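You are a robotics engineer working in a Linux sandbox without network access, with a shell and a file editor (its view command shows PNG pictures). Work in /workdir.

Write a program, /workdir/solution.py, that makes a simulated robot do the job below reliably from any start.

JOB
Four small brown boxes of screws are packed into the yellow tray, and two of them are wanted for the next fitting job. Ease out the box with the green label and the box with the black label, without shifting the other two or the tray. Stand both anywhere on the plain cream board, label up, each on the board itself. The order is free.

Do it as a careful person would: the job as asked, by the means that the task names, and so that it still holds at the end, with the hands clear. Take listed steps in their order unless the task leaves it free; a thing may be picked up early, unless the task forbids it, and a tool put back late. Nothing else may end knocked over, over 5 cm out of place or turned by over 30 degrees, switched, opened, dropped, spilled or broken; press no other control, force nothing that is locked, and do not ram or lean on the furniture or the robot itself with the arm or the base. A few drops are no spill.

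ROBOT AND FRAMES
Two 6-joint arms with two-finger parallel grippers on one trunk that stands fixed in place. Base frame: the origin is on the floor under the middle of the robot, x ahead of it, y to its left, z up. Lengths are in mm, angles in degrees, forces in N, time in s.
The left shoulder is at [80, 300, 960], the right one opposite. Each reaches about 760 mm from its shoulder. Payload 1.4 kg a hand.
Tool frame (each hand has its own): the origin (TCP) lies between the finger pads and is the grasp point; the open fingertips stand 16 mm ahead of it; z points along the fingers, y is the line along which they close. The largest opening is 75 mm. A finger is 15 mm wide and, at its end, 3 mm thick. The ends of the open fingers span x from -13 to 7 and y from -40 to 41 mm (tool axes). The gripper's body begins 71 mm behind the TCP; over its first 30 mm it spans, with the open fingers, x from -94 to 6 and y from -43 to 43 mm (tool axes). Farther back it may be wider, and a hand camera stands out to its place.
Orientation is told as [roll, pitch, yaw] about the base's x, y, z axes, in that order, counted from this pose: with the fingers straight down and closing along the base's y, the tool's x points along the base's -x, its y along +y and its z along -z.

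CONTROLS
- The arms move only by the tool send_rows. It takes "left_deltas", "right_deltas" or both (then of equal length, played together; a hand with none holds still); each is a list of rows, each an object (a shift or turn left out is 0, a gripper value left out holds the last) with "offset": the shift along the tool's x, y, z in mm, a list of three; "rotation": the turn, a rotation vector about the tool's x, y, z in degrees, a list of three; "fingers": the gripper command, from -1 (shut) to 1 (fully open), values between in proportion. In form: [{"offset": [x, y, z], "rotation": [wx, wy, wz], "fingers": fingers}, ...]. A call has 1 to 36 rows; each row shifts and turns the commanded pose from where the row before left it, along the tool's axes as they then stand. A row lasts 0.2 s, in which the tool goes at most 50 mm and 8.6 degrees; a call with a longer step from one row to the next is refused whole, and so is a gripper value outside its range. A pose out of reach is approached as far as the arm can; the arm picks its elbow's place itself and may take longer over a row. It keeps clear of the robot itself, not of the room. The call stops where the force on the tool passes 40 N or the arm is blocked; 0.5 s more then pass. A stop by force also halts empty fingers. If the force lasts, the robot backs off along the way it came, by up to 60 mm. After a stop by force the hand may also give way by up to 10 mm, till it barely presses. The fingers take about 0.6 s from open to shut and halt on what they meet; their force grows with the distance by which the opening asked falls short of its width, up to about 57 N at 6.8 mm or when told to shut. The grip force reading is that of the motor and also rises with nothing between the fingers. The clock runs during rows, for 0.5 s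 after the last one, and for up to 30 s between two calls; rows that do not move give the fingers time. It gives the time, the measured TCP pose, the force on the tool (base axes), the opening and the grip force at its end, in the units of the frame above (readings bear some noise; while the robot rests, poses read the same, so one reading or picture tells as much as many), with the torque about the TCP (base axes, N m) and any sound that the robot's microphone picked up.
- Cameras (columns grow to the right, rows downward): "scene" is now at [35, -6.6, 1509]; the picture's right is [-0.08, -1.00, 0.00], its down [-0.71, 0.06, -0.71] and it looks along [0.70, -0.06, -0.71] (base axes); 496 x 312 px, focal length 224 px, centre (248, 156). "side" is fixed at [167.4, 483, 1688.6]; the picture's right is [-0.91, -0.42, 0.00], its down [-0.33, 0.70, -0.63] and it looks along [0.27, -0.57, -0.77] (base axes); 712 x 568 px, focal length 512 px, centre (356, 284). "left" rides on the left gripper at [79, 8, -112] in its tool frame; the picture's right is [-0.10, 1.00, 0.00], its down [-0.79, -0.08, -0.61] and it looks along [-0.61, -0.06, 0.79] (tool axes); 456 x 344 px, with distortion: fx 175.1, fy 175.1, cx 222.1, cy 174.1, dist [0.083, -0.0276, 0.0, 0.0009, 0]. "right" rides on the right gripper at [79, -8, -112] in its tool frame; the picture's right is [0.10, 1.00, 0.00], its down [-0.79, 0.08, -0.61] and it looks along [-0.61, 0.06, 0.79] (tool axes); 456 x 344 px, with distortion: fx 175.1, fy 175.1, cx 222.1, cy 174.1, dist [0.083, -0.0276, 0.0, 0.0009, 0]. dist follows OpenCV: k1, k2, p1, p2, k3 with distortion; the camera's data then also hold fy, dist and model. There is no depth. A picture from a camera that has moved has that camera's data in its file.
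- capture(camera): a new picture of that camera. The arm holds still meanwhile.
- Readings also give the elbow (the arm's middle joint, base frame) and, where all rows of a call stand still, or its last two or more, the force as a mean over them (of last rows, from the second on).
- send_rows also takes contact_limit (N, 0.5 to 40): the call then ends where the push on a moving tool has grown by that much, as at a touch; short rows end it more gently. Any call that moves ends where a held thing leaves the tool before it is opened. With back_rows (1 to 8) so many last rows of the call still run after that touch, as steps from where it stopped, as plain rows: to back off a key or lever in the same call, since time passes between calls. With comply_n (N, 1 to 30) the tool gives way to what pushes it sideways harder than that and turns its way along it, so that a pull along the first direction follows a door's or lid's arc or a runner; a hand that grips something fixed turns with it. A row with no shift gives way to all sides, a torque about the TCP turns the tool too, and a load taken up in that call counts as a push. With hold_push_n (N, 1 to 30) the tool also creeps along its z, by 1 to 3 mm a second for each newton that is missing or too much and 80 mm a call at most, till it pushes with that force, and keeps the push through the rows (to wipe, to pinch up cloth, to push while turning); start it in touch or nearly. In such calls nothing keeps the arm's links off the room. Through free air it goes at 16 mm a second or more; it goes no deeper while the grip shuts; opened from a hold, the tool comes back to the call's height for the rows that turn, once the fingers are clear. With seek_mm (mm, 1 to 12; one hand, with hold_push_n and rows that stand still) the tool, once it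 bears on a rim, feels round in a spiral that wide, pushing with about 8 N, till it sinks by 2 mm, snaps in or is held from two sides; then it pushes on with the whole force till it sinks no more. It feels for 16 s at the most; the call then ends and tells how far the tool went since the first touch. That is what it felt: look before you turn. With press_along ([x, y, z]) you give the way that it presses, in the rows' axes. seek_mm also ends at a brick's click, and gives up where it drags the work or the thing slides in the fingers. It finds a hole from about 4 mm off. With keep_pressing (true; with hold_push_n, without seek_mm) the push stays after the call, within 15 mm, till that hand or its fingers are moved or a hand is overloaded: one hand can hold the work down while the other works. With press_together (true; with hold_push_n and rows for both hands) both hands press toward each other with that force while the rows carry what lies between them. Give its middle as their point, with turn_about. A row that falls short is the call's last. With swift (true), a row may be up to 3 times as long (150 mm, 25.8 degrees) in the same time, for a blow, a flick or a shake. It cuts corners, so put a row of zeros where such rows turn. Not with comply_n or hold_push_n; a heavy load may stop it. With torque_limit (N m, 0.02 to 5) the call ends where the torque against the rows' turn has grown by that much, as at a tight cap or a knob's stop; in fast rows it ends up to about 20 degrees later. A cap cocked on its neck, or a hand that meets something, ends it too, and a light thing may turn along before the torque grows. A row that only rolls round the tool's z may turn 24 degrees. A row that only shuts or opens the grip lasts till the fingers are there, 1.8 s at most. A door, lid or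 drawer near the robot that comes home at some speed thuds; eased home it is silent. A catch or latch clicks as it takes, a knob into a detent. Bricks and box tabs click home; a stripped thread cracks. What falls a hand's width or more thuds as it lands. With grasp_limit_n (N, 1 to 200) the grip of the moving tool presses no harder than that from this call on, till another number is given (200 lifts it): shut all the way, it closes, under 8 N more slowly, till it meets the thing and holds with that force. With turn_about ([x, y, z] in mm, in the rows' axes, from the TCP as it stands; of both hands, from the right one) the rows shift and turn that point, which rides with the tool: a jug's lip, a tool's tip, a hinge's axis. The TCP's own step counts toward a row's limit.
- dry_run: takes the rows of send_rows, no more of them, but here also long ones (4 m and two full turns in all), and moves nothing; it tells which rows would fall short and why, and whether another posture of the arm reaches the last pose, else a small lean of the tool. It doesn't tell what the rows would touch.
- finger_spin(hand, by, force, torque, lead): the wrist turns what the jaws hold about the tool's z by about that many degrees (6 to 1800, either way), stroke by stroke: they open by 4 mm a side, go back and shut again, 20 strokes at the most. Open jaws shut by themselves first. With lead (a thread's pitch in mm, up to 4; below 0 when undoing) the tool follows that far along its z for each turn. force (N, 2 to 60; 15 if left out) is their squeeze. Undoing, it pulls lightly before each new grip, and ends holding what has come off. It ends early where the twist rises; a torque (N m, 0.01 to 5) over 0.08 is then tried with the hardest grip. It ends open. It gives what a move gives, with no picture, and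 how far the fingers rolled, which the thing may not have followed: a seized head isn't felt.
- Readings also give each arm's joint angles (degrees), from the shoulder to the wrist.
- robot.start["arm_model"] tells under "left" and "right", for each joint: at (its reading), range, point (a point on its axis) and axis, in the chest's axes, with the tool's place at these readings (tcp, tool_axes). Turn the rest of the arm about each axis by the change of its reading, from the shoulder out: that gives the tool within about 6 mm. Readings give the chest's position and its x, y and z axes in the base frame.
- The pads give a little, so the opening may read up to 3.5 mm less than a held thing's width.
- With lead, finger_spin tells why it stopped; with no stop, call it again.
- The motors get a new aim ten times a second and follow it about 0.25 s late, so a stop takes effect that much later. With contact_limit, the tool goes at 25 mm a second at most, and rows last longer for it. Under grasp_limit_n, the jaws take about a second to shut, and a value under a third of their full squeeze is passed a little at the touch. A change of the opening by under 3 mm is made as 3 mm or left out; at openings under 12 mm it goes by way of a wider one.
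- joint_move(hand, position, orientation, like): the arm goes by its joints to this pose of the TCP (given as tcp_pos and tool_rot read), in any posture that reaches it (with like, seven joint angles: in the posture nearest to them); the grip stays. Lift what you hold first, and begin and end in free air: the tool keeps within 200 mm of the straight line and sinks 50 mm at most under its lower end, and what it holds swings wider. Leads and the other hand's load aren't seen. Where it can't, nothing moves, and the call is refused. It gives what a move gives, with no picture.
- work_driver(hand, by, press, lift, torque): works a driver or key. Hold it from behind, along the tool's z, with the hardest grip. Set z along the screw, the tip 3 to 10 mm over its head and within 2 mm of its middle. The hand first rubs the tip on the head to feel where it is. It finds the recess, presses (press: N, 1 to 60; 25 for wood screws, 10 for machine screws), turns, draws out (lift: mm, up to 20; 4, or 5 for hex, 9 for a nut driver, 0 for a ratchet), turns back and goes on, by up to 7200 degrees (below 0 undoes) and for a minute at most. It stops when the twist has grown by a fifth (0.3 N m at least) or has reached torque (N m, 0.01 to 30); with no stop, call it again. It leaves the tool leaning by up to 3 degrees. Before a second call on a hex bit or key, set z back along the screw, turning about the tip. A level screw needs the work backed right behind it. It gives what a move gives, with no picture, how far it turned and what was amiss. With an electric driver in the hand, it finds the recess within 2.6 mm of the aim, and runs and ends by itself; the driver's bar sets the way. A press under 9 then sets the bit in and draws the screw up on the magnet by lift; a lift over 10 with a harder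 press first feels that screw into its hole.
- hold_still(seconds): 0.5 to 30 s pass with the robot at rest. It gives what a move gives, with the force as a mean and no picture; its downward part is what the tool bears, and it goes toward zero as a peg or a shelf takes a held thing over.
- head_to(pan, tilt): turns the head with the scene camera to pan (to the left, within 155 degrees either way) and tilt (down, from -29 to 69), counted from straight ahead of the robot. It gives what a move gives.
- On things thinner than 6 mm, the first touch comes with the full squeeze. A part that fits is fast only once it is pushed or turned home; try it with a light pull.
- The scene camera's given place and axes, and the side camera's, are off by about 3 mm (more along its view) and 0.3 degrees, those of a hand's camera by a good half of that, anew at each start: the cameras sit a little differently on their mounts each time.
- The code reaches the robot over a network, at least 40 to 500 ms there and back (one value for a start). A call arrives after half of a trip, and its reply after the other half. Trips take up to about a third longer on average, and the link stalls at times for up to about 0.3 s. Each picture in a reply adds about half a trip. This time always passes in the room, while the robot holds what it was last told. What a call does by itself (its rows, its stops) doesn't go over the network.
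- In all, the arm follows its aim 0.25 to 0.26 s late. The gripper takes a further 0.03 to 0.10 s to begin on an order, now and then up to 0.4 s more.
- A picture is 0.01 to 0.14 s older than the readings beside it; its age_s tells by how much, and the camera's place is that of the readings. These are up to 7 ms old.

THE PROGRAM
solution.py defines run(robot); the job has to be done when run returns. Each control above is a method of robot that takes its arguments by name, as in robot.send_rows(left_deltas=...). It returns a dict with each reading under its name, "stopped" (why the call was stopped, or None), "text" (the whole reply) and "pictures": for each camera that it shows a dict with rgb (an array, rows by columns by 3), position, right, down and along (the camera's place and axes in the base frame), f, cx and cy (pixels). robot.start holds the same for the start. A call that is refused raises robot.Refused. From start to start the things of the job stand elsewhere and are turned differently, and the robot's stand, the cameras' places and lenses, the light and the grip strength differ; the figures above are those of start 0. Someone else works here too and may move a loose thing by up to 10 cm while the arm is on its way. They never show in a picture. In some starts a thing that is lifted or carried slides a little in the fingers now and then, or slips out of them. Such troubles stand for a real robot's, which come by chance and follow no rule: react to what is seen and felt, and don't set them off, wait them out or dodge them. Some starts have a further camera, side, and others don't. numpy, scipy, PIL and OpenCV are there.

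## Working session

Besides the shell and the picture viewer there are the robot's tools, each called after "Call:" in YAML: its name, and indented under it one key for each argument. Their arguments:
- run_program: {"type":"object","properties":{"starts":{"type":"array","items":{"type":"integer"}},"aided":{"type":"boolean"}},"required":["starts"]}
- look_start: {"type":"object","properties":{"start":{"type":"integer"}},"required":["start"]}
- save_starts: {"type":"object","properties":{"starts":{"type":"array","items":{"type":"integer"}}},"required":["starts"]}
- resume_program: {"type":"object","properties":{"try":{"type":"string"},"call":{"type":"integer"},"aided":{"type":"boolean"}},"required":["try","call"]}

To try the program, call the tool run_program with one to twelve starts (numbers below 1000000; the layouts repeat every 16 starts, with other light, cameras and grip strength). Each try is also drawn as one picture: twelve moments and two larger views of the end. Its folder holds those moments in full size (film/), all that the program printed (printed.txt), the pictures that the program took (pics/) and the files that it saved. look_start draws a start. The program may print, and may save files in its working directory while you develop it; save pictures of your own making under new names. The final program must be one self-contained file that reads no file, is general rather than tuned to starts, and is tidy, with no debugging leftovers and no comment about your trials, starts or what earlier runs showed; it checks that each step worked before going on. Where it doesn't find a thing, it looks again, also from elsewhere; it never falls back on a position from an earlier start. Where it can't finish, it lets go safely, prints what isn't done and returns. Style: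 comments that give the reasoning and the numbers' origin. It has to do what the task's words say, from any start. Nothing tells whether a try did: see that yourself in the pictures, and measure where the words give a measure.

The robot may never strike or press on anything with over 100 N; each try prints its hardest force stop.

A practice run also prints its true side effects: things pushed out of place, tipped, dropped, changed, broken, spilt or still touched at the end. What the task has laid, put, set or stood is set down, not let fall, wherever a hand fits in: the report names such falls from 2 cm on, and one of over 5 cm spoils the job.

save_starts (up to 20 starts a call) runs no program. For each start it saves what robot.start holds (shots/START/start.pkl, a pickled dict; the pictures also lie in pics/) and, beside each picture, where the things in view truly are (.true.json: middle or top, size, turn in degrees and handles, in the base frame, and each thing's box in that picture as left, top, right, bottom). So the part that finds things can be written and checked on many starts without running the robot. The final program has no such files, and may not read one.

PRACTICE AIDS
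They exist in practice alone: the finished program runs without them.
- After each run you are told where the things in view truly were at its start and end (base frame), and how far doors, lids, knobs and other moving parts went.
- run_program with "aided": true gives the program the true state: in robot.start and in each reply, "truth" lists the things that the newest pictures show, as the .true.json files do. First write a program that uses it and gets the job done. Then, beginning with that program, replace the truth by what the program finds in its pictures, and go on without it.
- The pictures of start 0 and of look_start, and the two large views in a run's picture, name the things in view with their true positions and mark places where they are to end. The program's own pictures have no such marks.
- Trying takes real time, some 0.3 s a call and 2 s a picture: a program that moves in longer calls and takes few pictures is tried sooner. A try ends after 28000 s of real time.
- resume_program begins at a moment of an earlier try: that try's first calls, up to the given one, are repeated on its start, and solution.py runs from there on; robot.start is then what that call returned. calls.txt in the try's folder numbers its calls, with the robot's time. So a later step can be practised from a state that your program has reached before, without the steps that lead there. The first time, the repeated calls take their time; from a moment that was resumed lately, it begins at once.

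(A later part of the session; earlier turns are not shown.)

Call:
run_program:
  starts: [0,2,3,4,5,6]
  aided: true

```text
start 0: the program ran to its end; ended at 108 s after 60 calls; force stops 0; side effects: none; picture: runs/007_start0/film.png
truly, at the start (base frame, mm): box of three and a half by sixteen screws middle [530.0, -223.0, 930.0], turned 180.0 degrees; cream panel offcut middle [519.0, 114.0, 909.0], turned -177.0 degrees; box of five by seventy screws middle [530.0, -297.0, 930.0], turned 180.0 degrees; parts tray middle [530.0, -260.0, 917.0], turned 90.0 degrees; box of four by thirty screws middle [530.0, -371.0, 930.0], turned 180.0 degrees; box of four by forty screws middle [530.0, -149.0, 930.0], turned -180.0 degrees; abrasives drawer middle [589.0, 386.0, 782.0], slid to 0.0 (shut 0.0, open 336.0); edging drawer middle [589.0, -147.0, 782.0], slid to 0.0 (shut 0.0, open 336.0); hinge borer middle [660.0, 500.0, 1089.0], turned -90.0 degrees; dowelled frame middle [470.0, -721.0, 915.0], turned -90.0 degrees; disc sander switch middle [657.0, -30.0, 917.0], turned to -8.0 degrees (shut -8.0, open 8.0)
truly, at the end (base frame, mm): box of three and a half by sixteen screws middle [499.0, 97.0, 945.0], turned -136.0 degrees; cream panel offcut middle [519.0, 114.0, 909.0], turned -177.0 degrees; box of five by seventy screws middle [542.0, 12.0, 945.0], turned -145.0 degrees; box of four by thirty screws middle [530.0, -371.0, 930.0], turned 180.0 degrees; dowelled frame middle [470.0, -721.0, 915.0], turned -90.0 degrees; parts tray middle [530.0, -260.0, 917.0], turned 90.0 degrees; open-ended spanner middle [585.0, -671.0, 902.0], turned -86.0 degrees; borer clamp arm middle [630.0, 677.0, 1014.0], turned to 84.4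 degrees (shut -2.0, open 87.0); box of four by forty screws middle [530.0, -149.0, 930.0], turned 180.0 degrees; frame stile middle [470.0, -834.0, 915.0], slid to 0.0 (shut 0.0, open 12.0); abrasives drawer middle [589.0, 386.0, 782.0], slid to 0.0 (shut 0.0, open 336.0); hinge borer middle [660.0, 500.0, 1089.0], turned -90.0 degrees
truly, parts that move: abrasives drawer slides from 0 (shut) to 336 (open) mm: 0 at the start, 0 to 0 on the way, 0 at the end; edging drawer slides from 0 (shut) to 336 (open) mm: 0 at the start, 0 to 0 on the way, 0 at the end; disc sander switch turns from -8 (shut) to 8 (open) degrees: -8 at the start, -8 to -8 on the way, -8 at the end; borer clamp arm turns from -2 (shut) to 87 (open) degrees: 84.4 at the start, 84.4 to 84.4 on the way, 84.4 at the end; frame stile slides from 0 (shut) to 12 (open) mm: 0 at the start, 0 to 0 on the way, 0 at the end; edging iron dial turns from 0 (shut) to 120 (open) degrees: 0 at the start, 0 to 0 on the way, 0 at the end; disc sander disc turns from 0 (shut) to 360 (open) degrees: -0 at the start, -0 to -0 on the way, -0 at the end; worktop bolt nut turns from 0 (shut) to 1080 (open) degrees: -0 at the start, -0 to -0 on the way, -0 at the end
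Done: both boxes stand on the board.

start 2: the program ran to its end; ended at 186 s after 78 calls; force stops 0; side effects: none; picture: runs/007_start2/film.png
truly, at the start (base frame, mm): box of three and a half by sixteen screws middle [480.0, -173.0, 930.0], turned 180.0 degrees; cream panel offcut middle [419.0, 167.0, 909.0], turned 0.0 degrees; box of five by seventy screws middle [480.0, -247.0, 930.0], turned 180.0 degrees; box of four by thirty screws middle [480.0, -321.0, 930.0], turned 180.0 degrees; dowelled frame middle [420.0, -671.0, 915.0], turned -90.0 degrees; open-ended spanner middle [535.0, -621.0, 902.0], turned -86.0 degrees; parts tray middle [480.0, -210.0, 917.0], turned 90.0 degrees; abrasives drawer middle [539.0, 436.0, 782.0], slid to 0.0 (shut 0.0, open 336.0); frame stile middle [420.0, -784.0, 915.0], slid to 0.0 (shut 0.0, open 12.0); hinge borer switch middle [697.0, 405.0, 968.0], turned to -8.0 degrees (shut -8.0, open 8.0); hinge borer middle [610.0, 550.0, 1089.0], turned -90.0 degrees; disc sander switch middle [607.0, 20.0, 917.0], turned to -8.0 degrees (shut -8.0, open 8.0); hinge borer bit middle [648.0, 550.0, 1015.0], turned to 0.0 degrees (shut 0.0, open 360.0); box of four by forty screws middle [480.0, -99.0, 930.0], turned -180.0 degrees; worktop joint middle [660.0, -577.0, 919.0], turned -90.0 degrees
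truly, at the end (base frame, mm): box of three and a half by sixteen screws middle [480.0, -173.0, 930.0], turned 180.0 degrees; cream panel offcut middle [419.0, 167.0, 909.0], turned 0.0 degrees; box of five by seventy screws middle [480.0, -247.0, 930.0], turned 180.0 degrees; box of four by forty screws middle [480.0, -99.0, 930.0], turned -180.0 degrees; parts tray middle [480.0, -210.0, 917.0], turned 90.0 degrees; box of four by thirty screws middle [480.0, -321.0, 930.0], turned 180.0 degrees; edging drawer middle [539.0, -97.0, 782.0], slid to 0.0 (shut 0.0, open 336.0); disc sander switch middle [607.0, 20.0, 917.0], turned to -8.0 degrees (shut -8.0, open 8.0); edging iron dial middle [733.0, -237.0, 961.0], turned to 0.0 degrees (shut 0.0, open 120.0); edging iron middle [743.0, -237.0, 970.0], turned -1.0 degrees; iron rest middle [748.0, -240.0, 909.0], turned 0.0 degrees; abrasives drawer middle [539.0, 436.0, 782.0], slid to 0.0 (shut 0.0, open 336.0); hinge borer middle [610.0, 550.0, 1089.0], turned -90.0 degrees; disc sander disc middle [710.0, 80.0, 1025.0], turned to -0.0 degrees (shut 0.0, open 360.0); hinge borer bit middle [648.0, 550.0, 1015.0], turned to 0.0 degrees (shut 0.0, open 360.0); borer clamp arm middle [580.0, 727.0, 1014.0], turned to 84.4 degrees (shut -2.0, open 87.0)
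truly, parts that move: abrasives drawer slides from 0 (shut) to 336 (open) mm: 0 at the start, 0 to 0 on the way, 0 at the end; frame stile slides from 0 (shut) to 12 (open) mm: 0 at the start, 0 to 0 on the way, 0 at the end; hinge borer switch turns from -8 (shut) to 8 (open) degrees: -8 at the start, -8 to -8 on the way, -8 at the end; disc sander switch turns from -8 (shut) to 8 (open) degrees: -8 at the start, -8 to -8 on the way, -8 at the end; hinge borer bit turns from 0 (shut) to 360 (open) degrees: 0 at the start, 0 to 0 on the way, 0 at the end; hinge borer head slides from 0 (shut) to 69 (open) mm: -0 at the start, -0 to -0 on the way, -0 at the end; borer toggle clamp turns from 0 (shut) to 85 (open) degrees: 85 at the start, 85 to 85 on the way, 85 at the end; borer clamp arm turns from -2 (shut) to 87 (open) degrees: 84.4 at the start, 84.4 to 84.4 on the way, 84.4 at the end
Setback: the boxes are no longer where they were seen
Setback: the boxes are no longer where they were seen
Setback: the boxes are no longer where they were seen
Setback: the boxes are no longer where they were seen
Setback: the boxes are no longer where they were seen
Setback: the boxes are no longer where they were seen
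Setback: the boxes are no longer where they were seen
Setback: the boxes are no longer where they were seen
Setback: the boxes are no longer where they were seen
Setback: the boxes are no longer where they were seen
Not done: ['green', 'black']

start 3: the program ran to its end; ended at 191 s after 100 calls; force stops 0; side effects: box of five by seventy screws was let fall 5 cm into its place; picture: runs/007_start3/film.png
truly, at the start (base frame, mm): box of three and a half by sixteen screws middle [580.0, -223.0, 930.0], turned 180.0 degrees; cream panel offcut middle [593.0, 110.0, 909.0], turned -180.0 degrees; box of five by seventy screws middle [580.0, -297.0, 930.0], turned 180.0 degrees; parts tray middle [580.0, -260.0, 917.0], turned 90.0 degrees; box of four by thirty screws middle [580.0, -371.0, 930.0], turned 180.0 degrees; box of four by forty screws middle [580.0, -149.0, 930.0], turned -180.0 degrees; abrasives drawer middle [639.0, 386.0, 782.0], slid to 0.0 (shut 0.0, open 336.0); edging drawer middle [639.0, -147.0, 782.0], slid to 0.0 (shut 0.0, open 336.0)
truly, at the end (base frame, mm): box of three and a half by sixteen screws middle [576.0, 92.0, 945.0], turned -141.0 degrees; cream panel offcut middle [593.0, 110.0, 909.0], turned -180.0 degrees; box of five by seventy screws middle [588.0, -296.0, 930.0], turned 179.0 degrees; parts tray middle [580.0, -260.0, 917.0], turned 90.0 degrees; box of four by thirty screws middle [580.0, -371.0, 930.0], turned 180.0 degrees; box of four by forty screws middle [580.0, -149.0, 930.0], turned 180.0 degrees; edging iron dial middle [833.0, -287.0, 961.0], turned to 0.0 degrees (shut 0.0, open 120.0); edging iron middle [843.0, -287.0, 970.0], turned -1.0 degrees; iron rest middle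 [848.0, -290.0, 909.0], turned 0.0 degrees; edging drawer middle [639.0, -147.0, 782.0], slid to 0.0 (shut 0.0, open 336.0); disc sander switch middle [707.0, -30.0, 917.0], turned to -8.0 degrees (shut -8.0, open 8.0); worktop joint middle [760.0, -627.0, 919.0], turned -90.0 degrees; worktop bolt nut middle [760.0, -603.0, 928.0], turned to -0.0 degrees (shut 0.0, open 1080.0); disc sander disc middle [810.0, 30.0, 1025.0], turned to -0.0 degrees (shut 0.0, open 360.0); open-ended spanner middle [635.0, -671.0, 902.0], turned -86.0 degrees; disc sander middle [820.0, 30.0, 1005.0], turned -90.0 degrees
truly, parts that move: abrasives drawer slides from 0 (shut) to 336 (open) mm: 0 at the start, 0 to 0 on the way, 0 at the end; edging drawer slides from 0 (shut) to 336 (open) mm: 0 at the start, 0 to 0 on the way, 0 at the end; disc sander switch turns from -8 (shut) to 8 (open) degrees: -8 at the start, -8 to -8 on the way, -8 at the end; edging iron dial turns from 0 (shut) to 120 (open) degrees: 0 at the start, 0 to 0 on the way, 0 at the end; disc sander disc turns from 0 (shut) to 360 (open) degrees: -0 at the start, -0 to -0 on the way, -0 at the end; worktop bolt nut turns from 0 (shut) to 1080 (open) degrees: -0 at the start, -0 to -0 on the way, -0 at the end; hinge borer bit turns from 0 (shut) to 360 (open) degrees: 0 at the start, 0 to 0 on the way, 0 at the end; hinge borer switch turns from -8 (shut) to 8 (open) degrees: -8 at the start, -8 to -8 on the way, -8 at the end
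Setback: the boxes are no longer where they were seen
Setback: stopped in row 8 (right hand): the held thing left the tool; the commanded pose is now the measured one
Setback: the boxes are no longer where they were seen
Setback: the boxes are no longer where they were seen
Setback: stopped in row 3 (right hand): the held thing left the tool; the commanded pose is now the measured one
Traceback (most recent call last):
  File "solution.py", line 1014, in run
    if not job.step():
           ~~~~~~~~^^
  File "solution.py", line 987, in step
    self.lift()
    ~~~~~~~~~^^
  File "solution.py", line 896, in lift
    hand.move(start.shifted(UP * 4), speed=30, load=load)
    ~~~~~~~~~^^^^^^^^^^^^^^^^^^^^^^^^^^^^^^^^^^^^^^^^^^^^
  File "solution.py", line 613, in move
    self.sen

start 4: the program ran to its end; ended at 200 s after 81 calls; force stops 0; side effects: none; picture: runs/007_start4/film.png
truly, at the start (base frame, mm): box of three and a half by sixteen screws middle [530.0, -223.0, 930.0], turned 180.0 degrees; cream panel offcut middle [531.0, 99.0, 909.0], turned -179.0 degrees; box of five by seventy screws middle [530.0, -297.0, 930.0], turned 180.0 degrees; parts tray middle [530.0, -260.0, 917.0], turned 90.0 degrees; box of four by thirty screws middle [530.0, -371.0, 930.0], turned 180.0 degrees; box of four by forty screws middle [530.0, -149.0, 930.0], turned -180.0 degrees; abrasives drawer middle [589.0, 386.0, 782.0], slid to 0.0 (shut 0.0, open 336.0); edging drawer middle [589.0, -147.0, 782.0], slid to 0.0 (shut 0.0, open 336.0); hinge borer middle [660.0, 500.0, 1089.0], turned -90.0 degrees; dowelled frame middle [470.0, -721.0, 915.0], turned -90.0 degrees; disc sander switch middle [657.0, -30.0, 917.0], turned to -8.0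 degrees (shut -8.0, open 8.0)
truly, at the end (base frame, mm): box of three and a half by sixteen screws middle [530.0, -223.0, 930.0], turned 180.0 degrees; cream panel offcut middle [531.0, 99.0, 909.0], turned -179.0 degrees; box of five by seventy screws middle [530.0, -297.0, 930.0], turned 180.0 degrees; box of four by forty screws middle [530.0, -149.0, 930.0], turned -180.0 degrees; parts tray middle [530.0, -260.0, 917.0], turned 90.0 degrees; box of four by thirty screws middle [530.0, -371.0, 930.0], turned 180.0 degrees; edging drawer middle [589.0, -147.0, 782.0], slid to 0.0 (shut 0.0, open 336.0); disc sander switch middle [657.0, -30.0, 917.0], turned to -8.0 degrees (shut -8.0, open 8.0); edging iron dial middle [783.0, -287.0, 961.0], turned to 0.0 degrees (shut 0.0, open 120.0); edging iron middle [793.0, -287.0, 970.0], turned -1.0 degrees; iron rest middle [798.0, -290.0, 909.0], turned 0.0 degrees; disc sander disc middle [760.0, 30.0, 1025.0], turned to -0.0 degrees (shut 0.0, open 360.0); borer clamp arm middle [630.0, 677.0, 1014.0], turned to 84.4 degrees (shut -2.0, open 87.0); abrasives drawer middle [589.0, 386.0, 782.0], slid to 0.0 (shut 0.0, open 336.0); disc sander middle [770.0, 30.0, 1005.0], turned -90.0 degrees; hinge borer middle [660.0, 500.0, 1089.0], turned -90.0 degrees
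truly, parts that move: abrasives drawer slides from 0 (shut) to 336 (open) mm: 0 at the start, 0 to 0 on the way, 0 at the end; edging drawer slides from 0 (shut) to 336 (open) mm: 0 at the start, 0 to 0 on the way, 0 at the end; disc sander switch turns from -8 (shut) to 8 (open) degrees: -8 at the start, -8 to -8 on the way, -8 at the end; borer clamp arm turns from -2 (shut) to 87 (open) degrees: 84.4 at the start, 84.4 to 84.4 on the way, 84.4 at the end; edging iron dial turns from 0 (shut) to 120 (open) degrees: 0 at the start, 0 to 0 on the way, 0 at the end; disc sander disc turns from 0 (shut) to 360 (open) degrees: -0 at the start, -0 to -0 on the way, -0 at the end; worktop bolt nut turns from 0 (shut) to 1080 (open) degrees: -0 at the start, -0 to -0 on the way, -0 at the end; hinge borer bit turns from 0 (shut) to 360 (open) degrees: 0 at the start, 0 to 0 on the way, 0 at the end
Setback: the boxes are no longer where they were seen
Setback: the boxes are no longer where they were seen
Setback: the boxes are no longer where they were seen
Setback: the boxes are no longer where they were seen
Setback: the boxes are no longer where they were seen
Setback: the boxes are no longer where they were seen
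Setback: the boxes are no longer where they were seen
Setback: the boxes are no longer where they were seen
Setback: the boxes are no longer where they were seen
Setback: the boxes are no longer where they were seen
Not done: ['green', 'black']

start 5: the program ran to its end; ended at 172 s after 81 calls; force stops 0; side effects: none; picture: runs/007_start5/film.png
truly, at the start (base frame, mm): box of three and a half by sixteen screws middle [530.0, -123.0, 930.0], turned 180.0 degrees; cream panel offcut middle [488.0, 210.0, 909.0], turned -3.0 degrees; box of five by seventy screws middle [530.0, -197.0, 930.0], turned 180.0 degrees; box of four by thirty screws middle [530.0, -271.0, 930.0], turned 180.0 degrees; parts tray middle [530.0, -160.0, 917.0], turned 90.0 degrees; box of four by forty screws middle [530.0, -49.0, 930.0], turned -180.0 degrees; dowelled frame middle [470.0, -621.0, 915.0], turned -90.0 degrees; abrasives drawer middle [589.0, 486.0, 782.0], slid to 0.0 (shut 0.0, open 336.0); open-ended spanner middle [585.0, -571.0, 902.0], turned -86.0 degrees; edging drawer middle [589.0, -47.0, 782.0], slid to 0.0 (shut 0.0, open 336.0); disc sander switch middle [657.0, 70.0, 917.0], turned to -8.0 degrees (shut -8.0, open 8.0)
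truly, at the end (base frame, mm): box of three and a half by sixteen screws middle [464.0, 181.0, 945.0], turned -145.0 degrees; cream panel offcut middle [488.0, 210.0, 909.0], turned -3.0 degrees; box of five by seventy screws middle [499.0, 100.0, 945.0], turned -154.0 degrees; dowelled frame middle [470.0, -621.0, 915.0], turned -90.0 degrees; box of four by thirty screws middle [530.0, -271.0, 930.0], turned 180.0 degrees; frame stile middle [470.0, -734.0, 915.0], slid to 0.0 (shut 0.0, open 12.0); open-ended spanner middle [585.0, -571.0, 902.0], turned -86.0 degrees; abrasives drawer middle [589.0, 486.0, 782.0], slid to 0.0 (shut 0.0, open 336.0); parts tray middle [530.0, -160.0, 917.0], turned 90.0 degrees
truly, parts that move: abrasives drawer slides from 0 (shut) to 336 (open) mm: 0 at the start, 0 to 0 on the way, 0 at the end; edging drawer slides from 0 (shut) to 336 (open) mm: 0 at the start, 0 to 0 on the way, 0 at the end; disc sander switch turns from -8 (shut) to 8 (open) degrees: -8 at the start, -8 to -8 on the way, -8 at the end; frame stile slides from 0 (shut) to 12 (open) mm: 0 at the start, 0 to 0 on the way, 0 at the end; edging iron dial turns from 0 (shut) to 120 (open) degrees: 0 at the start, 0 to 0 on the way, 0 at the end; disc sander disc turns from 0 (shut) to 360 (open) degrees: -0 at the start, -0 to -0 on the way, -0 at the end; worktop bolt nut turns from 0 (shut) to 1080 (open) degrees: -0 at the start, -0 to -0 on the way, -0 at the end; hinge borer switch turns from -8 (shut) to 8 (open) degrees: -8 at the start, -8 to -8 on the way, -8 at the end
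Setback: the box does not get to its place on the board
Done: both boxes stand on the board.

start 6: the program ran to its end; ended at 188 s after 76 calls; force stops 0; side effects: none; picture: runs/007_start6/film.png
truly, at the start (base frame, mm): box of three and a half by sixteen screws middle [480.0, -173.0, 930.0], turned 180.0 degrees; cream panel offcut middle [451.0, 157.0, 909.0], turned -180.0 degrees; box of five by seventy screws middle [480.0, -247.0, 930.0], turned 180.0 degrees; box of four by thirty screws middle [480.0, -321.0, 930.0], turned 180.0 degrees; dowelled frame middle [420.0, -671.0, 915.0], turned -90.0 degrees; open-ended spanner middle [535.0, -621.0, 902.0], turned -86.0 degrees; parts tray middle [480.0, -210.0, 917.0], turned 90.0 degrees; abrasives drawer middle [539.0, 436.0, 782.0], slid to 0.0 (shut 0.0, open 336.0); frame stile middle [420.0, -784.0, 915.0], slid to 0.0 (shut 0.0, open 12.0); hinge borer switch middle [697.0, 405.0, 968.0], turned to -8.0 degrees (shut -8.0, open 8.0); hinge borer middle [610.0, 550.0, 1089.0], turned -90.0 degrees; hinge borer bit middle [648.0, 550.0, 1015.0], turned to 0.0 degrees (shut 0.0, open 360.0); disc sander switch middle [607.0, 20.0, 917.0], turned to -8.0 degrees (shut -8.0, open 8.0); box of four by forty screws middle [480.0, -99.0, 930.0], turned -180.0 degrees; worktop bolt nut middle [660.0, -553.0, 928.0], turned to -0.0 degrees (shut 0.0, open 1080.0); worktop joint middle [660.0, -577.0, 919.0], turned -90.0 degrees
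truly, at the end (base frame, mm): box of three and a half by sixteen screws middle [480.0, -173.0, 930.0], turned 180.0 degrees; cream panel offcut middle [451.0, 157.0, 909.0], turned -180.0 degrees; box of five by seventy screws middle [480.0, -247.0, 930.0], turned 180.0 degrees; box of four by forty screws middle [480.0, -99.0, 930.0], turned -180.0 degrees; parts tray middle [480.0, -210.0, 917.0], turned 90.0 degrees; box of four by thirty screws middle [480.0, -321.0, 930.0], turned 180.0 degrees; disc sander switch middle [607.0, 20.0, 917.0], turned to -8.0 degrees (shut -8.0, open 8.0); edging drawer middle [539.0, -97.0, 782.0], slid to 0.0 (shut 0.0, open 336.0); edging iron dial middle [733.0, -237.0, 961.0], turned to 0.0 degrees (shut 0.0, open 120.0); edging iron middle [743.0, -237.0, 970.0], turned -1.0 degrees; iron rest middle [748.0, -240.0, 909.0], turned 0.0 degrees; abrasives drawer middle [539.0, 436.0, 782.0], slid to 0.0 (shut 0.0, open 336.0); hinge borer middle [610.0, 550.0, 1089.0], turned -90.0 degrees; disc sander disc middle [710.0, 80.0, 1025.0], turned to -0.0 degrees (shut 0.0, open 360.0); hinge borer bit middle [648.0, 550.0, 1015.0], turned to 0.0 degrees (shut 0.0, open 360.0); disc sander middle [720.0, 80.0, 1005.0], turned -90.0 degrees
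truly, parts that move: abrasives drawer slides from 0 (shut) to 336 (open) mm: 0 at the start, 0 to 0 on the way, 0 at the end; frame stile slides from 0 (shut) to 12 (open) mm: 0 at the start, 0 to 0 on the way, 0 at the end; hinge borer switch turns from -8 (shut) to 8 (open) degrees: -8 at the start, -8 to -8 on the way, -8 at the end; hinge borer bit turns from 0 (shut) to 360 (open) degrees: 0 at the start, 0 to 0 on the way, 0 at the end; disc sander switch turns from -8 (shut) to 8 (open) degrees: -8 at the start, -8 to -8 on the way, -8 at the end; worktop bolt nut turns from 0 (shut) to 1080 (open) degrees: -0 at the start, -0 to -0 on the way, -0 at the end; hinge borer head slides from 0 (shut) to 69 (open) mm: -0 at the start, -0 to -0 on the way, -0 at the end; borer toggle clamp turns from 0 (shut) to 85 (open) degrees: 85 at the start, 85 to 85 on the way, 85 at the end
Setback: the boxes are no longer where they were seen
Setback: the boxes are no longer where they were seen
Setback: the boxes are no longer where they were seen
Setback: the boxes are no longer where they were seen
Setback: the boxes are no longer where they were seen
Setback: the boxes are no longer where they were seen
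Setback: the boxes are no longer where they were seen
Setback: the boxes are no longer where they were seen
Setback: the boxes are no longer where they were seen
Setback: the boxes are no longer where they were seen
Not done: ['green', 'black']
```

```bash
cd /workdir/runs; grep -h register 007_start2/dev.txt | head -4; grep -h register 007_start4/dev.txt | head -4; grep -h register 007_start0/dev.txt; grep -v "^ #.*held\|^  held" 007_start3/dev.txt | cut -c1-200 | tail -95; cat 007_start3/printed.txt | tail -20
```

```text
  register ['blue', 'black', 'purple', 'green'] [ 6.3 -9.4  0.4  1.3  0.4  0.9] 1.3
  register ['purple', 'black', 'green', 'blue'] [ 4.7 -0.6  1.1  1.  -1.5  1.1] 12.5
  register ['purple', 'green', 'black', 'blue'] [ 0.7  0.1 -2.5  0.5  0.4  1. ] 2.7
  register ['green', 'black', 'purple', 'blue'] [ 7.2  1.6 -0.   1.3 -1.7  1.2] 11.8
  register ['purple', 'blue', 'green', 'black'] [-8.7  1.9  1.9  1.4 -0.4 -0.8] 1.2
  register ['green', 'purple', 'black', 'blue'] [ 4.6  1.3 -1.8  1.  -0.9  1.1] 11.3
  register ['purple', 'black', 'green', 'blue'] [ 0.8 -1.7 -3.3  0.3  0.4  0.2] 2.1
  register ['black', 'purple', 'green', 'blue'] [ 3.7  0.5  0.   1.5 -1.1  1.3] 11.8
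  register ['purple', 'black', 'green'] [ 6.   0.6  1.9 -0.3  0.2 -0.1] 0.8
  register ['green', 'black', 'purple', 'blue'] [ 1.   0.3 -1.6  1.4  0.   0.4] 3.4
  register ['blue', 'purple', 'black'] [-7.7 -6.2 -8.6 -0.6  0.3 -0.2] 1.2
  register ['blue', 'black'] [ 2.8  0.  -1.6  0.2 -0.1  0.1] 0.4
 #27 survey  board:1.00/25[589. 111. 909.]0 tray:0.71/33[ 576. -262.  918.]-0 green:0.95/20[571.  92. 946.]37 blue:1.00/16[ 571. -366.  930.]-1 purple:1.00/20[ 572. -147.  930.]-1 black:1.00/20[ 577. 
  plan black (50, 25, 14, 24)
[68] t=130.8 r 11 rows [527.0, -294.1, 1038.3] [-0.8, -29.3, -0.1] F [-11.4, -0.2, -6.7] gap 0.8 0.0 
  register ['blue', 'black', 'purple'] [-0.6 -0.5  2.   0.2 -0.7  0.8] 1.7
 #28 look err [-9.2  4.9 -1. ] [ 0.8  0.7 -1.9] step [-1.6  1.  -0.4 -0.2 -0.5  0.1] board:1.00/14 tray:0.70/53 blue:0.91/36 purple:0.96/40 black:0.90/26
[70] t=134.0 r 7 rows [581.2, -297.7, 997.2] [-2.2, -50.5, 0.9] F [6.0, 0.1, 0.8] gap 66.3 0.1 
  register ['blue', 'black', 'purple'] [ 0.7  1.4 -3.1 -0.6  0.7 -0.7] 3.8
Setback: the boxes are no longer where they were seen
[72] t=137.3 r 8 rows [501.9, -294.8, 1066.0] [-2.3, -50.6, 1.3] F [6.4, -0.8, 1.9] gap 66.3 0.1 
[73] t=140.5 r 11 rows [254.7, -481.7, 1036.7] [-0.4, -15.4, -32.7] F [1.6, 0.4, 0.1] gap 10.1 0.0 
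 #29 survey  board:1.00/25[589. 111. 909.]0 tray:0.71/33[ 574. -262.  918.]-0 green:0.95/20[571.  92. 946.]37 blue:1.00/16[ 571. -366.  930.]-1 purple:1.00/20[ 572. -147.  930.]-1 black:1.00/20[ 577. 
  plan black (50, 25, 14, 24)
[76] t=150.2 r 11 rows [526.6, -295.8, 1039.1] [-0.7, -27.8, 0.5] F [-1.7, 0.5, -1.4] gap 0.0 28.9 
  register ['blue', 'black', 'purple'] [ 0.1 -0.4  1.1  0.2 -0.5  0.3] 1.8
 #30 look err [-11.    3.9   0.7] [ 0.6  0.4 -2. ] step [-2.2 -0.5  2.5 -0.1  0.2  0.3] board:1.00/15 tray:0.89/62 blue:0.90/36 purple:0.89/39 black:0.94/25
[78] t=153.6 r 7 rows [583.2, -298.7, 995.8] [-2.0, -49.8, 1.7] F [1.2, 1.6, 0.2] gap 67.1 0.2 
  register ['blue', 'black', 'purple'] [ 1.1  1.2 -2.8 -1.1  0.6 -0.7] 3.5
Setback: the boxes are no longer where they were seen
[80] t=156.9 r 8 rows [504.8, -296.0, 1065.8] [-2.1, -50.0, 2.1] F [4.3, -0.5, 2.2] gap 67.1 0.1 
[81] t=160.0 r 11 rows [255.7, -479.5, 1036.0] [-0.1, -15.0, -32.7] F [-0.3, 3.5, -2.4] gap 10.9 0.1 
 #31 survey  board:1.00/25[589. 111. 909.]0 tray:0.71/33[ 574. -262.  918.]0 green:0.95/20[571.  92. 946.]37 blue:1.00/16[ 571. -366.  930.]-1 purple:1.00/20[ 572. -147.  930.]-1 black:1.00/20[ 577. -
  plan black (50, 25, 14, 24)
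[84] t=169.6 r 11 rows [528.7, -293.4, 1039.1] [-0.6, -27.6, 0.3] F [0.2, 1.0, 0.4] gap 0.0 12.6 
  register ['blue', 'black', 'purple'] [ 0.4 -0.3  3.2 -0.3 -0.7  0.5] 1.8
 #32 look err [-9.8  5.2 -0.9] [ 0.7  0.5 -2. ] step [ 0.1  1.5  1.4 -0.3  0.8  0.4] board:1.00/15 tray:0.75/55 blue:0.94/37 purple:0.94/39 black:0.94/26
[86] t=173.0 r 7 rows [581.2, -297.7, 996.0] [-2.3, -50.3, 1.5] F [1.0, 0.3, -0.6] gap 66.3 0.1 
  register ['blue', 'black', 'purple'] [ 0.1  3.  -2.8  1.   0.5  0.2] 0.6
 #33 look err [-9.1  6.9 -3.3] [ 1.4  1.6 -1.3] step [ 1.7 -1.3 -0.4  0.5  0.7  1.2] tray:0.34/4 blue:0.88/54 purple:0.98/46 black:0.94/42
  miss 36 [-0.6  0.6 -2.2] [-0.1  1.3  0.2] 66.2
[88] t=175.7 r 3 rows [581.2, -298.6, 982.9] [-2.4, -51.2, 1.4] F [-0.8, 0.3, 0.4] gap 66.3 0.1 
 #34 look err [-8.7  7.  -3.1] [ 1.5  2.9 -1.1] step [0.3 0.  0.4 0.1 1.3 0.2] tray:0.00/3 blue:0.97/54 purple:0.98/34 black:0.92/40
  miss 23 [ 0.6 -0.2 -1.5] [-0.   1.4  0.2] 66.3
[90] t=177.6 r 3 rows [580.5, -297.6, 968.4] [-2.7, -52.6, 1.6] F [5.4, -1.3, 0.6] gap 66.3 0.2 
 #35 look err [-7.8  5.4 -3.4] [ 1.3  1.6 -1.5] step [ 0.8 -1.6 -0.1 -0.2 -1.2 -0.4] tray:1.00/6 blue:0.85/41 purple:0.92/29 black:1.00/35
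  miss 8 [-0.2 -1.2 -1.9] [-0.3 -0.9 -0.1] 66.4
[92] t=179.4 r 3 rows [580.0, -295.1, 957.0] [-1.8, -51.8, 1.4] F [-0.2, 0.7, 2.1] gap 66.3 0.1 
 #36 look err [-8.8  4.2 -2.7] [ 1.1  1.6 -1.5] step [-0.9 -1.1  0.6 -0.2 -0.  -0. ] tray:0.62/6 blue:0.95/37 purple:0.91/28 black:1.00/29
  miss None [-1.6  0.7  0.4] [ 0.  -0.2  0.2] 66.1
[94] t=181.6 r 2 rows [579.9, -295.0, 956.9] [-1.9, -51.8, 1.4] F [-1.7, 0.6, 2.1] gap 59.3 21.9 
   TRUTH black [585.0, -296.0, 930.0] 179 0
   TRUTH tray [580.0, -260.0, 917.0] 90 0
 #37 look err [-9.1  3.9 -2.5] [ 1.2  1.7 -1.4] step [-0.3 -0.4  0.2  0.1  0.1  0.1] tray:0.69/8 blue:0.95/37 purple:0.92/28 black:1.00/28
[96] t=183.9 r 5 rows [579.4, -294.9, 959.1] [-1.9, -51.7, 1.4] F [-0.4, -0.5, -5.1] gap 59.3 21.6 
   TRUTH black [584.0, -296.0, 931.0] 179 0
  lift miss [-0.7 -0.   3.1 -0.   0.1 -0.1] load 2.5 2.2
[97] t=185.3 r 3 rows [578.8, -295.7, 959.5] [-1.9, -51.3, 1.4] F [-3.9, -0.6, -6.6] gap 59.3 21.9 
   TRUTH black [583.0, -296.0, 931.0] 179 1
  lift miss [-1.3 -0.8  3.5 -0.1  0.5 -0.1] load 4.0 4.3
[98] t=186.7 r 3 rows [579.3, -294.0, 959.6] [-1.7, -51.6, 1.6] F [0.1, -0.2, -6.3] gap 59.3 21.3 
  lift miss [-0.8  0.8  3.6  0.1  0.2  0.3] load 5.5 5.9
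[99] t=189.8 r 3 rows [607.1, -296.5, 1010.9] [-1.9, -62.2, 1.2] F [-1.7, 1.3, -0.7] gap 20.3 0.0 STOP stopped in row 3 (right hand): the held thing left the tool; the commanded pose is now the measur
   TRUTH black [588.0, -296.0, 930.0] 179 0
Setback: stopped in row 3 (right hand): the held thing left the tool; the commanded pose is now the measured one
[100] t=190.7 r 8 rows [606.8, -297.0, 1011.0] [-1.9, -62.1, 1.2] F [1.9, 1.4, -0.1] gap 0.5 0.0 STOP stopped in row 1 (right hand): the held thing left the tool; the commanded pose is now the measure
Traceback (most recent call last):
  File "solution.py", line 1014, in run
    if not job.step():
           ~~~~~~~~^^
  File "solution.py", line 987, in step
    self.lift()
    ~~~~~~~~~^^
  File "solution.py", line 896, in lift
    hand.move(start.shifted(UP * 4), speed=30, load=load)
    ~~~~~~~~~^^^^^^^^^^^^^^^^^^^^^^^^^^^^^^^^^^^^^^^^^^^^
  File "solution.py", line 613, in move
    self.send(rows)
    ~~~~~~~~~^^^^^^
  File "solution.py", line 569, in send
    raise Setback(reply["stopped"])
<run_path>.Setback: stopped in row 3 (right hand): the held thing left the tool; the commanded pose is now the measured one

During handling of the above exception, another exception occurred:

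Traceback (most recent call last):
  File "solution.py", line 1065, in run
    try: _run(_Spy(robot))
         ~~~~^^^^^^^^^^^^^
  File "solution.py", line 1019, in run
    job.recover()
    ~~~~~~~~~~~^^
  File "solution.py", line 1007, in recover
    self.withdraw()
    ~~~~~~~~~~~~~^^
  File "solution.py", line 969, in withdraw
    hand.move(hand.pose.shifted(UP * 30 + 15 * back), hand.pose.shifted(UP * 70 + 80 * back),
    ~~~~~~~~~^^^^^^^^^^^^^^^^^^^^^^^^^^^^^^^^^^^^^^^^^^^^^^^^^^^^^^^^^^^^^^^^^^^^^^^^^^^^^^^^
  File "solution.py", line 613, in move
    self.send(rows)
    ~~~~~~~~~^^^^^^
  File "solution.py", line 569, in send
    raise Setback(reply["stopped"])
<run_path>.Setback: stopped in row 1 (right hand): the held thing left the tool; the commanded pose is now the measured one

Setback: the boxes are no longer where they were seen
Setback: stopped in row 8 (right hand): the held thing left the tool; the commanded pose is now the measured one
Setback: the boxes are no longer where they were seen
Setback: the boxes are no longer where they were seen
Setback: stopped in row 3 (right hand): the held thing left the tool; the commanded pose is now the measured one
Traceback (most recent call last):
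  File "solution.py", line 1014, in run
    if not job.step():
           ~~~~~~~~^^
  File "solution.py", line 987, in step
    self.lift()
    ~~~~~~~~~^^
  File "solution.py", line 896, in lift
    hand.move(start.shifted(UP * 4), speed=30, load=load)
    ~~~~~~~~~^^^^^^^^^^^^^^^^^^^^^^^^^^^^^^^^^^^^^^^^^^^^
  File "solution.py", line 613, in move
    self.sen
```

```bash
cd /workdir/runs; grep -v "^ #.*held" 007_start3/dev.txt | cut -c1-230 | sed -n 7,135p | grep -v "^ #\|register"
```

```text
[1] t=3.1 l 12 rows [249.9, 469.7, 1039.3] [-0.2, -14.7, 35.1] F [-2.8, -3.0, -2.7] gap 0.0 44.3 
[2] t=6.3 r 12 rows [250.8, -470.1, 1039.3] [0.0, -15.1, -35.0] F [-1.7, 4.2, -3.1] gap 0.0 44.4 
  plan green (54, 15, 12, 22)
[5] t=16.9 r 12 rows [513.0, -220.6, 1038.1] [0.0, -27.0, -0.8] F [-11.9, -3.0, -7.6] gap 0.0 44.6 
CAL [ 0.   0.4 -7. ] 0.37 0.48
[7] t=20.7 r 9 rows [574.9, -220.1, 996.9] [-2.1, -54.6, 3.1] F [7.9, 1.4, 1.4] gap 64.2 0.1 
Setback: the boxes are no longer where they were seen
[9] t=24.1 r 8 rows [494.4, -220.6, 1065.2] [-2.6, -54.6, 3.7] F [1.6, -1.7, -0.7] gap 64.2 0.2 
[10] t=27.3 r 12 rows [254.8, -475.1, 1039.9] [0.1, -15.8, -33.0] F [-1.7, 3.2, -3.5] gap 0.0 40.7 
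  plan green (54, 15, 12, 22)
[13] t=37.8 r 12 rows [521.0, -220.6, 1041.3] [-0.3, -28.0, 1.4] F [-11.3, -2.8, -6.6] gap 0.0 40.7 
[15] t=41.6 r 9 rows [575.4, -220.4, 992.9] [-2.9, -55.8, 3.6] F [5.0, -0.1, 0.7] gap 65.3 0.1 
  miss 36 [ 0.2  0.5 -6.1] [-0.7  0.9 -0.1] 65.0
[17] t=43.9 r 2 rows [575.2, -220.5, 998.2] [-1.4, -56.8, 2.3] F [4.5, 2.7, 0.7] gap 65.3 0.0 
  miss 36 [ 0.4  2.3 -1.1] [ 0.1 -0.1  0.2] 64.6
[19] t=46.4 r 3 rows [575.6, -222.7, 986.9] [-1.6, -56.9, 2.2] F [0.5, 0.2, 2.5] gap 65.3 0.1 
  miss 23 [-0.1  0.9  1.6] [-0.1 -0.3 -0.3] 64.4
[21] t=48.2 r 3 rows [575.7, -222.6, 969.6] [-1.3, -56.5, 2.4] F [0.7, 0.6, 3.1] gap 65.3 0.0 
  miss 8 [-0.4  0.6 -0.2] [0.2 0.1 0. ] 64.4
[23] t=50.1 r 3 rows [576.9, -224.7, 959.6] [-1.8, -56.8, 2.6] F [-1.3, 0.4, 2.0] gap 65.3 0.0 
  miss None [ 1.3 -1.5  0.7] [ 0.4  0.2 -0.3] 64.6
[25] t=52.2 r 2 rows [577.6, -224.3, 959.3] [-1.5, -57.1, 2.5] F [-2.8, -0.1, 2.4] gap 58.8 22.0 
   TRUTH green [581.0, -224.0, 930.0] -180 0
  held [18.3  0.4 15.9] [  -0.4 -125.9   -0.6]
[27] t=54.6 r 5 rows [579.0, -225.1, 964.3] [-2.0, -57.3, 2.9] F [1.1, 1.7, -3.8] gap 58.8 22.0 
   TRUTH green [582.0, -225.0, 934.0] -180 0
  lift miss [ 1.1 -1.   5.6 -0.3 -0.2 -0.1] load 2.5 2.3
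[28] t=57.0 r 8 rows [578.7, -220.9, 1029.3] [-1.0, -56.9, 2.7] F [-1.0, -0.8, -4.5] gap 58.8 22.1 
   TRUTH green [582.0, -223.0, 993.0] -179 2
  lift miss [ 0.8  3.1 70.7  0.3  0.2  0.6] load 2.1
   TRUTH green [582.0, -223.0, 992.0] -179 2
  held [22.7  0.2 21.2] [  -0.3 -126.5   -0.3]
  spot [568.4  92.5 945.5] 38 reserve 24
[30] t=64.0 r 18 rows [573.0, 94.7, 1004.9] [-0.7, -57.0, 40.0] F [-9.8, -7.7, -4.8] gap 58.8 21.4 
   TRUTH green [577.0, 92.0, 965.0] -141 2
  held [22.7  0.7 20.9] [  -0.3 -126.6   -0.4]
  box miss [ 2.6 -1.8 21.   0.7 -0.3 -0.1] weigh 1.2
[32] t=67.0 r 4 rows [576.8, 98.3, 991.0] [-1.6, -58.3, 40.7] F [-6.2, -4.9, -3.3] gap 58.5 22.9 
   TRUTH green [577.0, 92.0, 946.0] -141 0
  held [30.1  1.1 19.6] [  -0.1 -123.7   -0.3]
  box miss [ 2.5 -2.1  1.3 -0.5  0.7 -0.2] weigh 1.2
[34] t=69.3 r 5 rows [576.0, 98.7, 990.1] [-1.6, -58.4, 40.8] F [8.0, 5.0, 3.9] gap 58.5 23.1 
  borne -1.4
[35] t=70.7 r 3 rows [576.0, 98.6, 990.7] [-1.7, -58.0, 40.7] F [4.8, 4.4, 1.0] gap 58.5 23.2 
   TRUTH green [576.0, 92.0, 946.0] -141 0
[36] t=72.1 r 2 rows [576.5, 99.0, 990.3] [-1.9, -58.2, 40.9] F [2.0, 1.6, 2.4] gap 70.5 0.1 
   TRUTH green [576.0, 92.0, 945.0] -141 0
[37] t=74.6 r 8 rows [512.4, 50.4, 1055.8] [-1.9, -57.4, 41.0] F [6.2, 3.9, 2.0] gap 70.5 0.0 
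[38] t=79.2 r 19 rows [261.2, -472.9, 1039.2] [0.3, -17.6, -33.1] F [-1.1, 1.9, -1.9] gap 0.0 25.5 
  plan black (50, 25, 14, 24)
[41] t=88.9 r 11 rows [524.3, -289.5, 1040.2] [0.1, -30.1, 2.1] F [-2.2, -1.3, -0.8] gap 0.0 25.9 
[43] t=92.2 r 7 rows [577.0, -295.9, 995.0] [-2.6, -50.6, 2.9] F [7.2, 1.0, 0.7] gap 65.8 0.0 
  miss 36 [ 0.9  2.  -3.2] [-0.2  2.5 -0.1] 66.2
[45] t=94.6 r 3 rows [576.6, -296.4, 983.3] [-2.6, -52.9, 2.9] F [5.0, 0.7, 0.1] gap 65.8 0.0 
  miss 23 [ 0.7  1.6 -2.1] [ 0.1 -0.6  0.1] 66.0
[47] t=96.3 r 2 rows [575.8, -298.9, 984.5] [-2.9, -52.4, 3.1] F [-5.6, -0.9, -4.1] gap 65.8 0.0 
  miss 23 [-0.1 -2.2  0.1] [-0.1 -0.7 -0.1] 66.1
[49] t=98.0 r 2 rows [576.9, -297.3, 983.8] [-2.8, -51.9, 3.1] F [-3.8, 0.0, -0.6] gap 65.8 0.0 
  miss 23 [ 0.8 -2.2 -0.6] [-0.1 -0.3 -0.1] 66.0
[51] t=99.7 r 2 rows [576.8, -294.9, 983.4] [-2.8, -51.8, 3.2] F [-3.7, -0.8, -0.5] gap 65.8 0.1 
  miss 23 [ 0.9  0.4 -0.9] [-0.2  0.6 -0.1] 66.0
[53] t=101.7 r 3 rows [576.0, -295.7, 966.9] [-2.2, -52.1, 2.7] F [0.0, -0.2, 1.7] gap 65.8 0.1 
  miss 8 [ 0.1  1.7 -2.8] [-0.  -0.5  0.1] 66.1
[55] t=103.5 r 3 rows [577.2, -296.4, 956.2] [-2.1, -51.8, 2.7] F [-0.2, 0.0, 1.9] gap 65.8 0.0 
  miss None [ 1.9  1.7 -0.4] [-0.  -0.   0.3] 66.0
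[57] t=105.5 r 2 rows [577.4, -297.4, 955.6] [-2.3, -51.8, 2.6] F [1.3, 1.3, 2.6] gap 59.3 21.5 
   TRUTH black [580.0, -296.0, 930.0] -180 0
  held [14.1 -1.1 16.5] [   0.3 -130.1    0.1]
[59] t=107.9 r 5 rows [576.7, -297.3, 957.3] [-2.4, -51.7, 2.7] F [-0.4, 0.9, -4.4] gap 59.3 20.8 
   TRUTH black [579.0, -296.0, 931.0] -180 0
  lift miss [-0.7  0.   2.7 -0.1  0.1 -0. ] load 2.5 2.2
[60] t=109.2 r 3 rows [576.4, -297.1, 958.2] [-2.3, -51.4, 2.7] F [0.3, 0.5, -4.6] gap 59.3 20.6 
   TRUTH black [578.0, -296.0, 931.0] -180 1
  lift miss [-1.   0.2  3.7 -0.   0.4  0. ] load 4.0 4.3
[61] t=110.7 r 3 rows [577.2, -297.2, 958.7] [-2.0, -51.8, 2.5] F [5.8, 0.4, -4.0] gap 59.3 20.4 
   TRUTH black [579.0, -296.0, 931.0] -180 0
  lift miss [-0.2  0.1  4.1  0.2  0.   0.1] load 5.5 5.9
[62] t=112.0 r 3 rows [581.0, -297.1, 962.0] [-2.5, -52.9, 2.8] F [-5.5, 0.0, -7.8] gap 59.3 21.2 
   TRUTH black [583.0, -297.0, 934.0] -180 1
  lift miss [ 3.6  0.2  7.2 -0.1 -1.1 -0. ] load 7.0 6.3
[63] t=115.8 r 8 rows [595.9, -296.2, 1075.2] [-2.5, -61.1, 2.9] F [0.0, -0.2, 0.7] gap 22.9 0.0 STOP stopped in row 8 (right hand): the held thing left the tool; the commanded pose is now the measured one
   TRUTH black [585.0, -297.0, 930.0] 179 0
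   TRUTH tray [580.0, -261.0, 917.0] 90 0
Setback: stopped in row 8 (right hand): the held thing left the tool; the commanded pose is now the measured one
[64] t=118.2 r 8 rows [515.2, -295.2, 1146.0] [-2.6, -61.1, 3.1] F [4.4, -0.4, 2.6] gap 0.8 0.1 
[65] t=121.2 r 11 rows [254.8, -478.1, 1035.9] [-0.3, -16.6, -33.4] F [2.6, 0.6, 2.1] gap 0.8 0.1 
  plan black (50, 25, 14, 24)
[68] t=130.8 r 11 rows [527.0, -294.1, 1038.3] [-0.8, -29.3, -0.1] F [-11.4, -0.2, -6.7] gap 0.8 0.0 
[70] t=134.0 r 7 rows [581.2, -297.7, 997.2] [-2.2, -50.5, 0.9] F [6.0, 0.1, 0.8] gap 66.3 0.1 
Setback: the boxes are no longer where they were seen
[72] t=137.3 r 8 rows [501.9, -294.8, 1066.0] [-2.3, -50.6, 1.3] F [6.4, -0.8, 1.9] gap 66.3 0.1 
[73] t=140.5 r 11 rows [254.7, -481.7, 1036.7] [-0.4, -15.4, -32.7] F [1.6, 0.4, 0.1] gap 10.1 0.0 
  plan black (50, 25, 14, 24)
[76] t=150.2 r 11 rows [526.6, -295.8, 1039.1] [-0.7, -27.8, 0.5] F [-1.7, 0.5, -1.4] gap 0.0 28.9 
```

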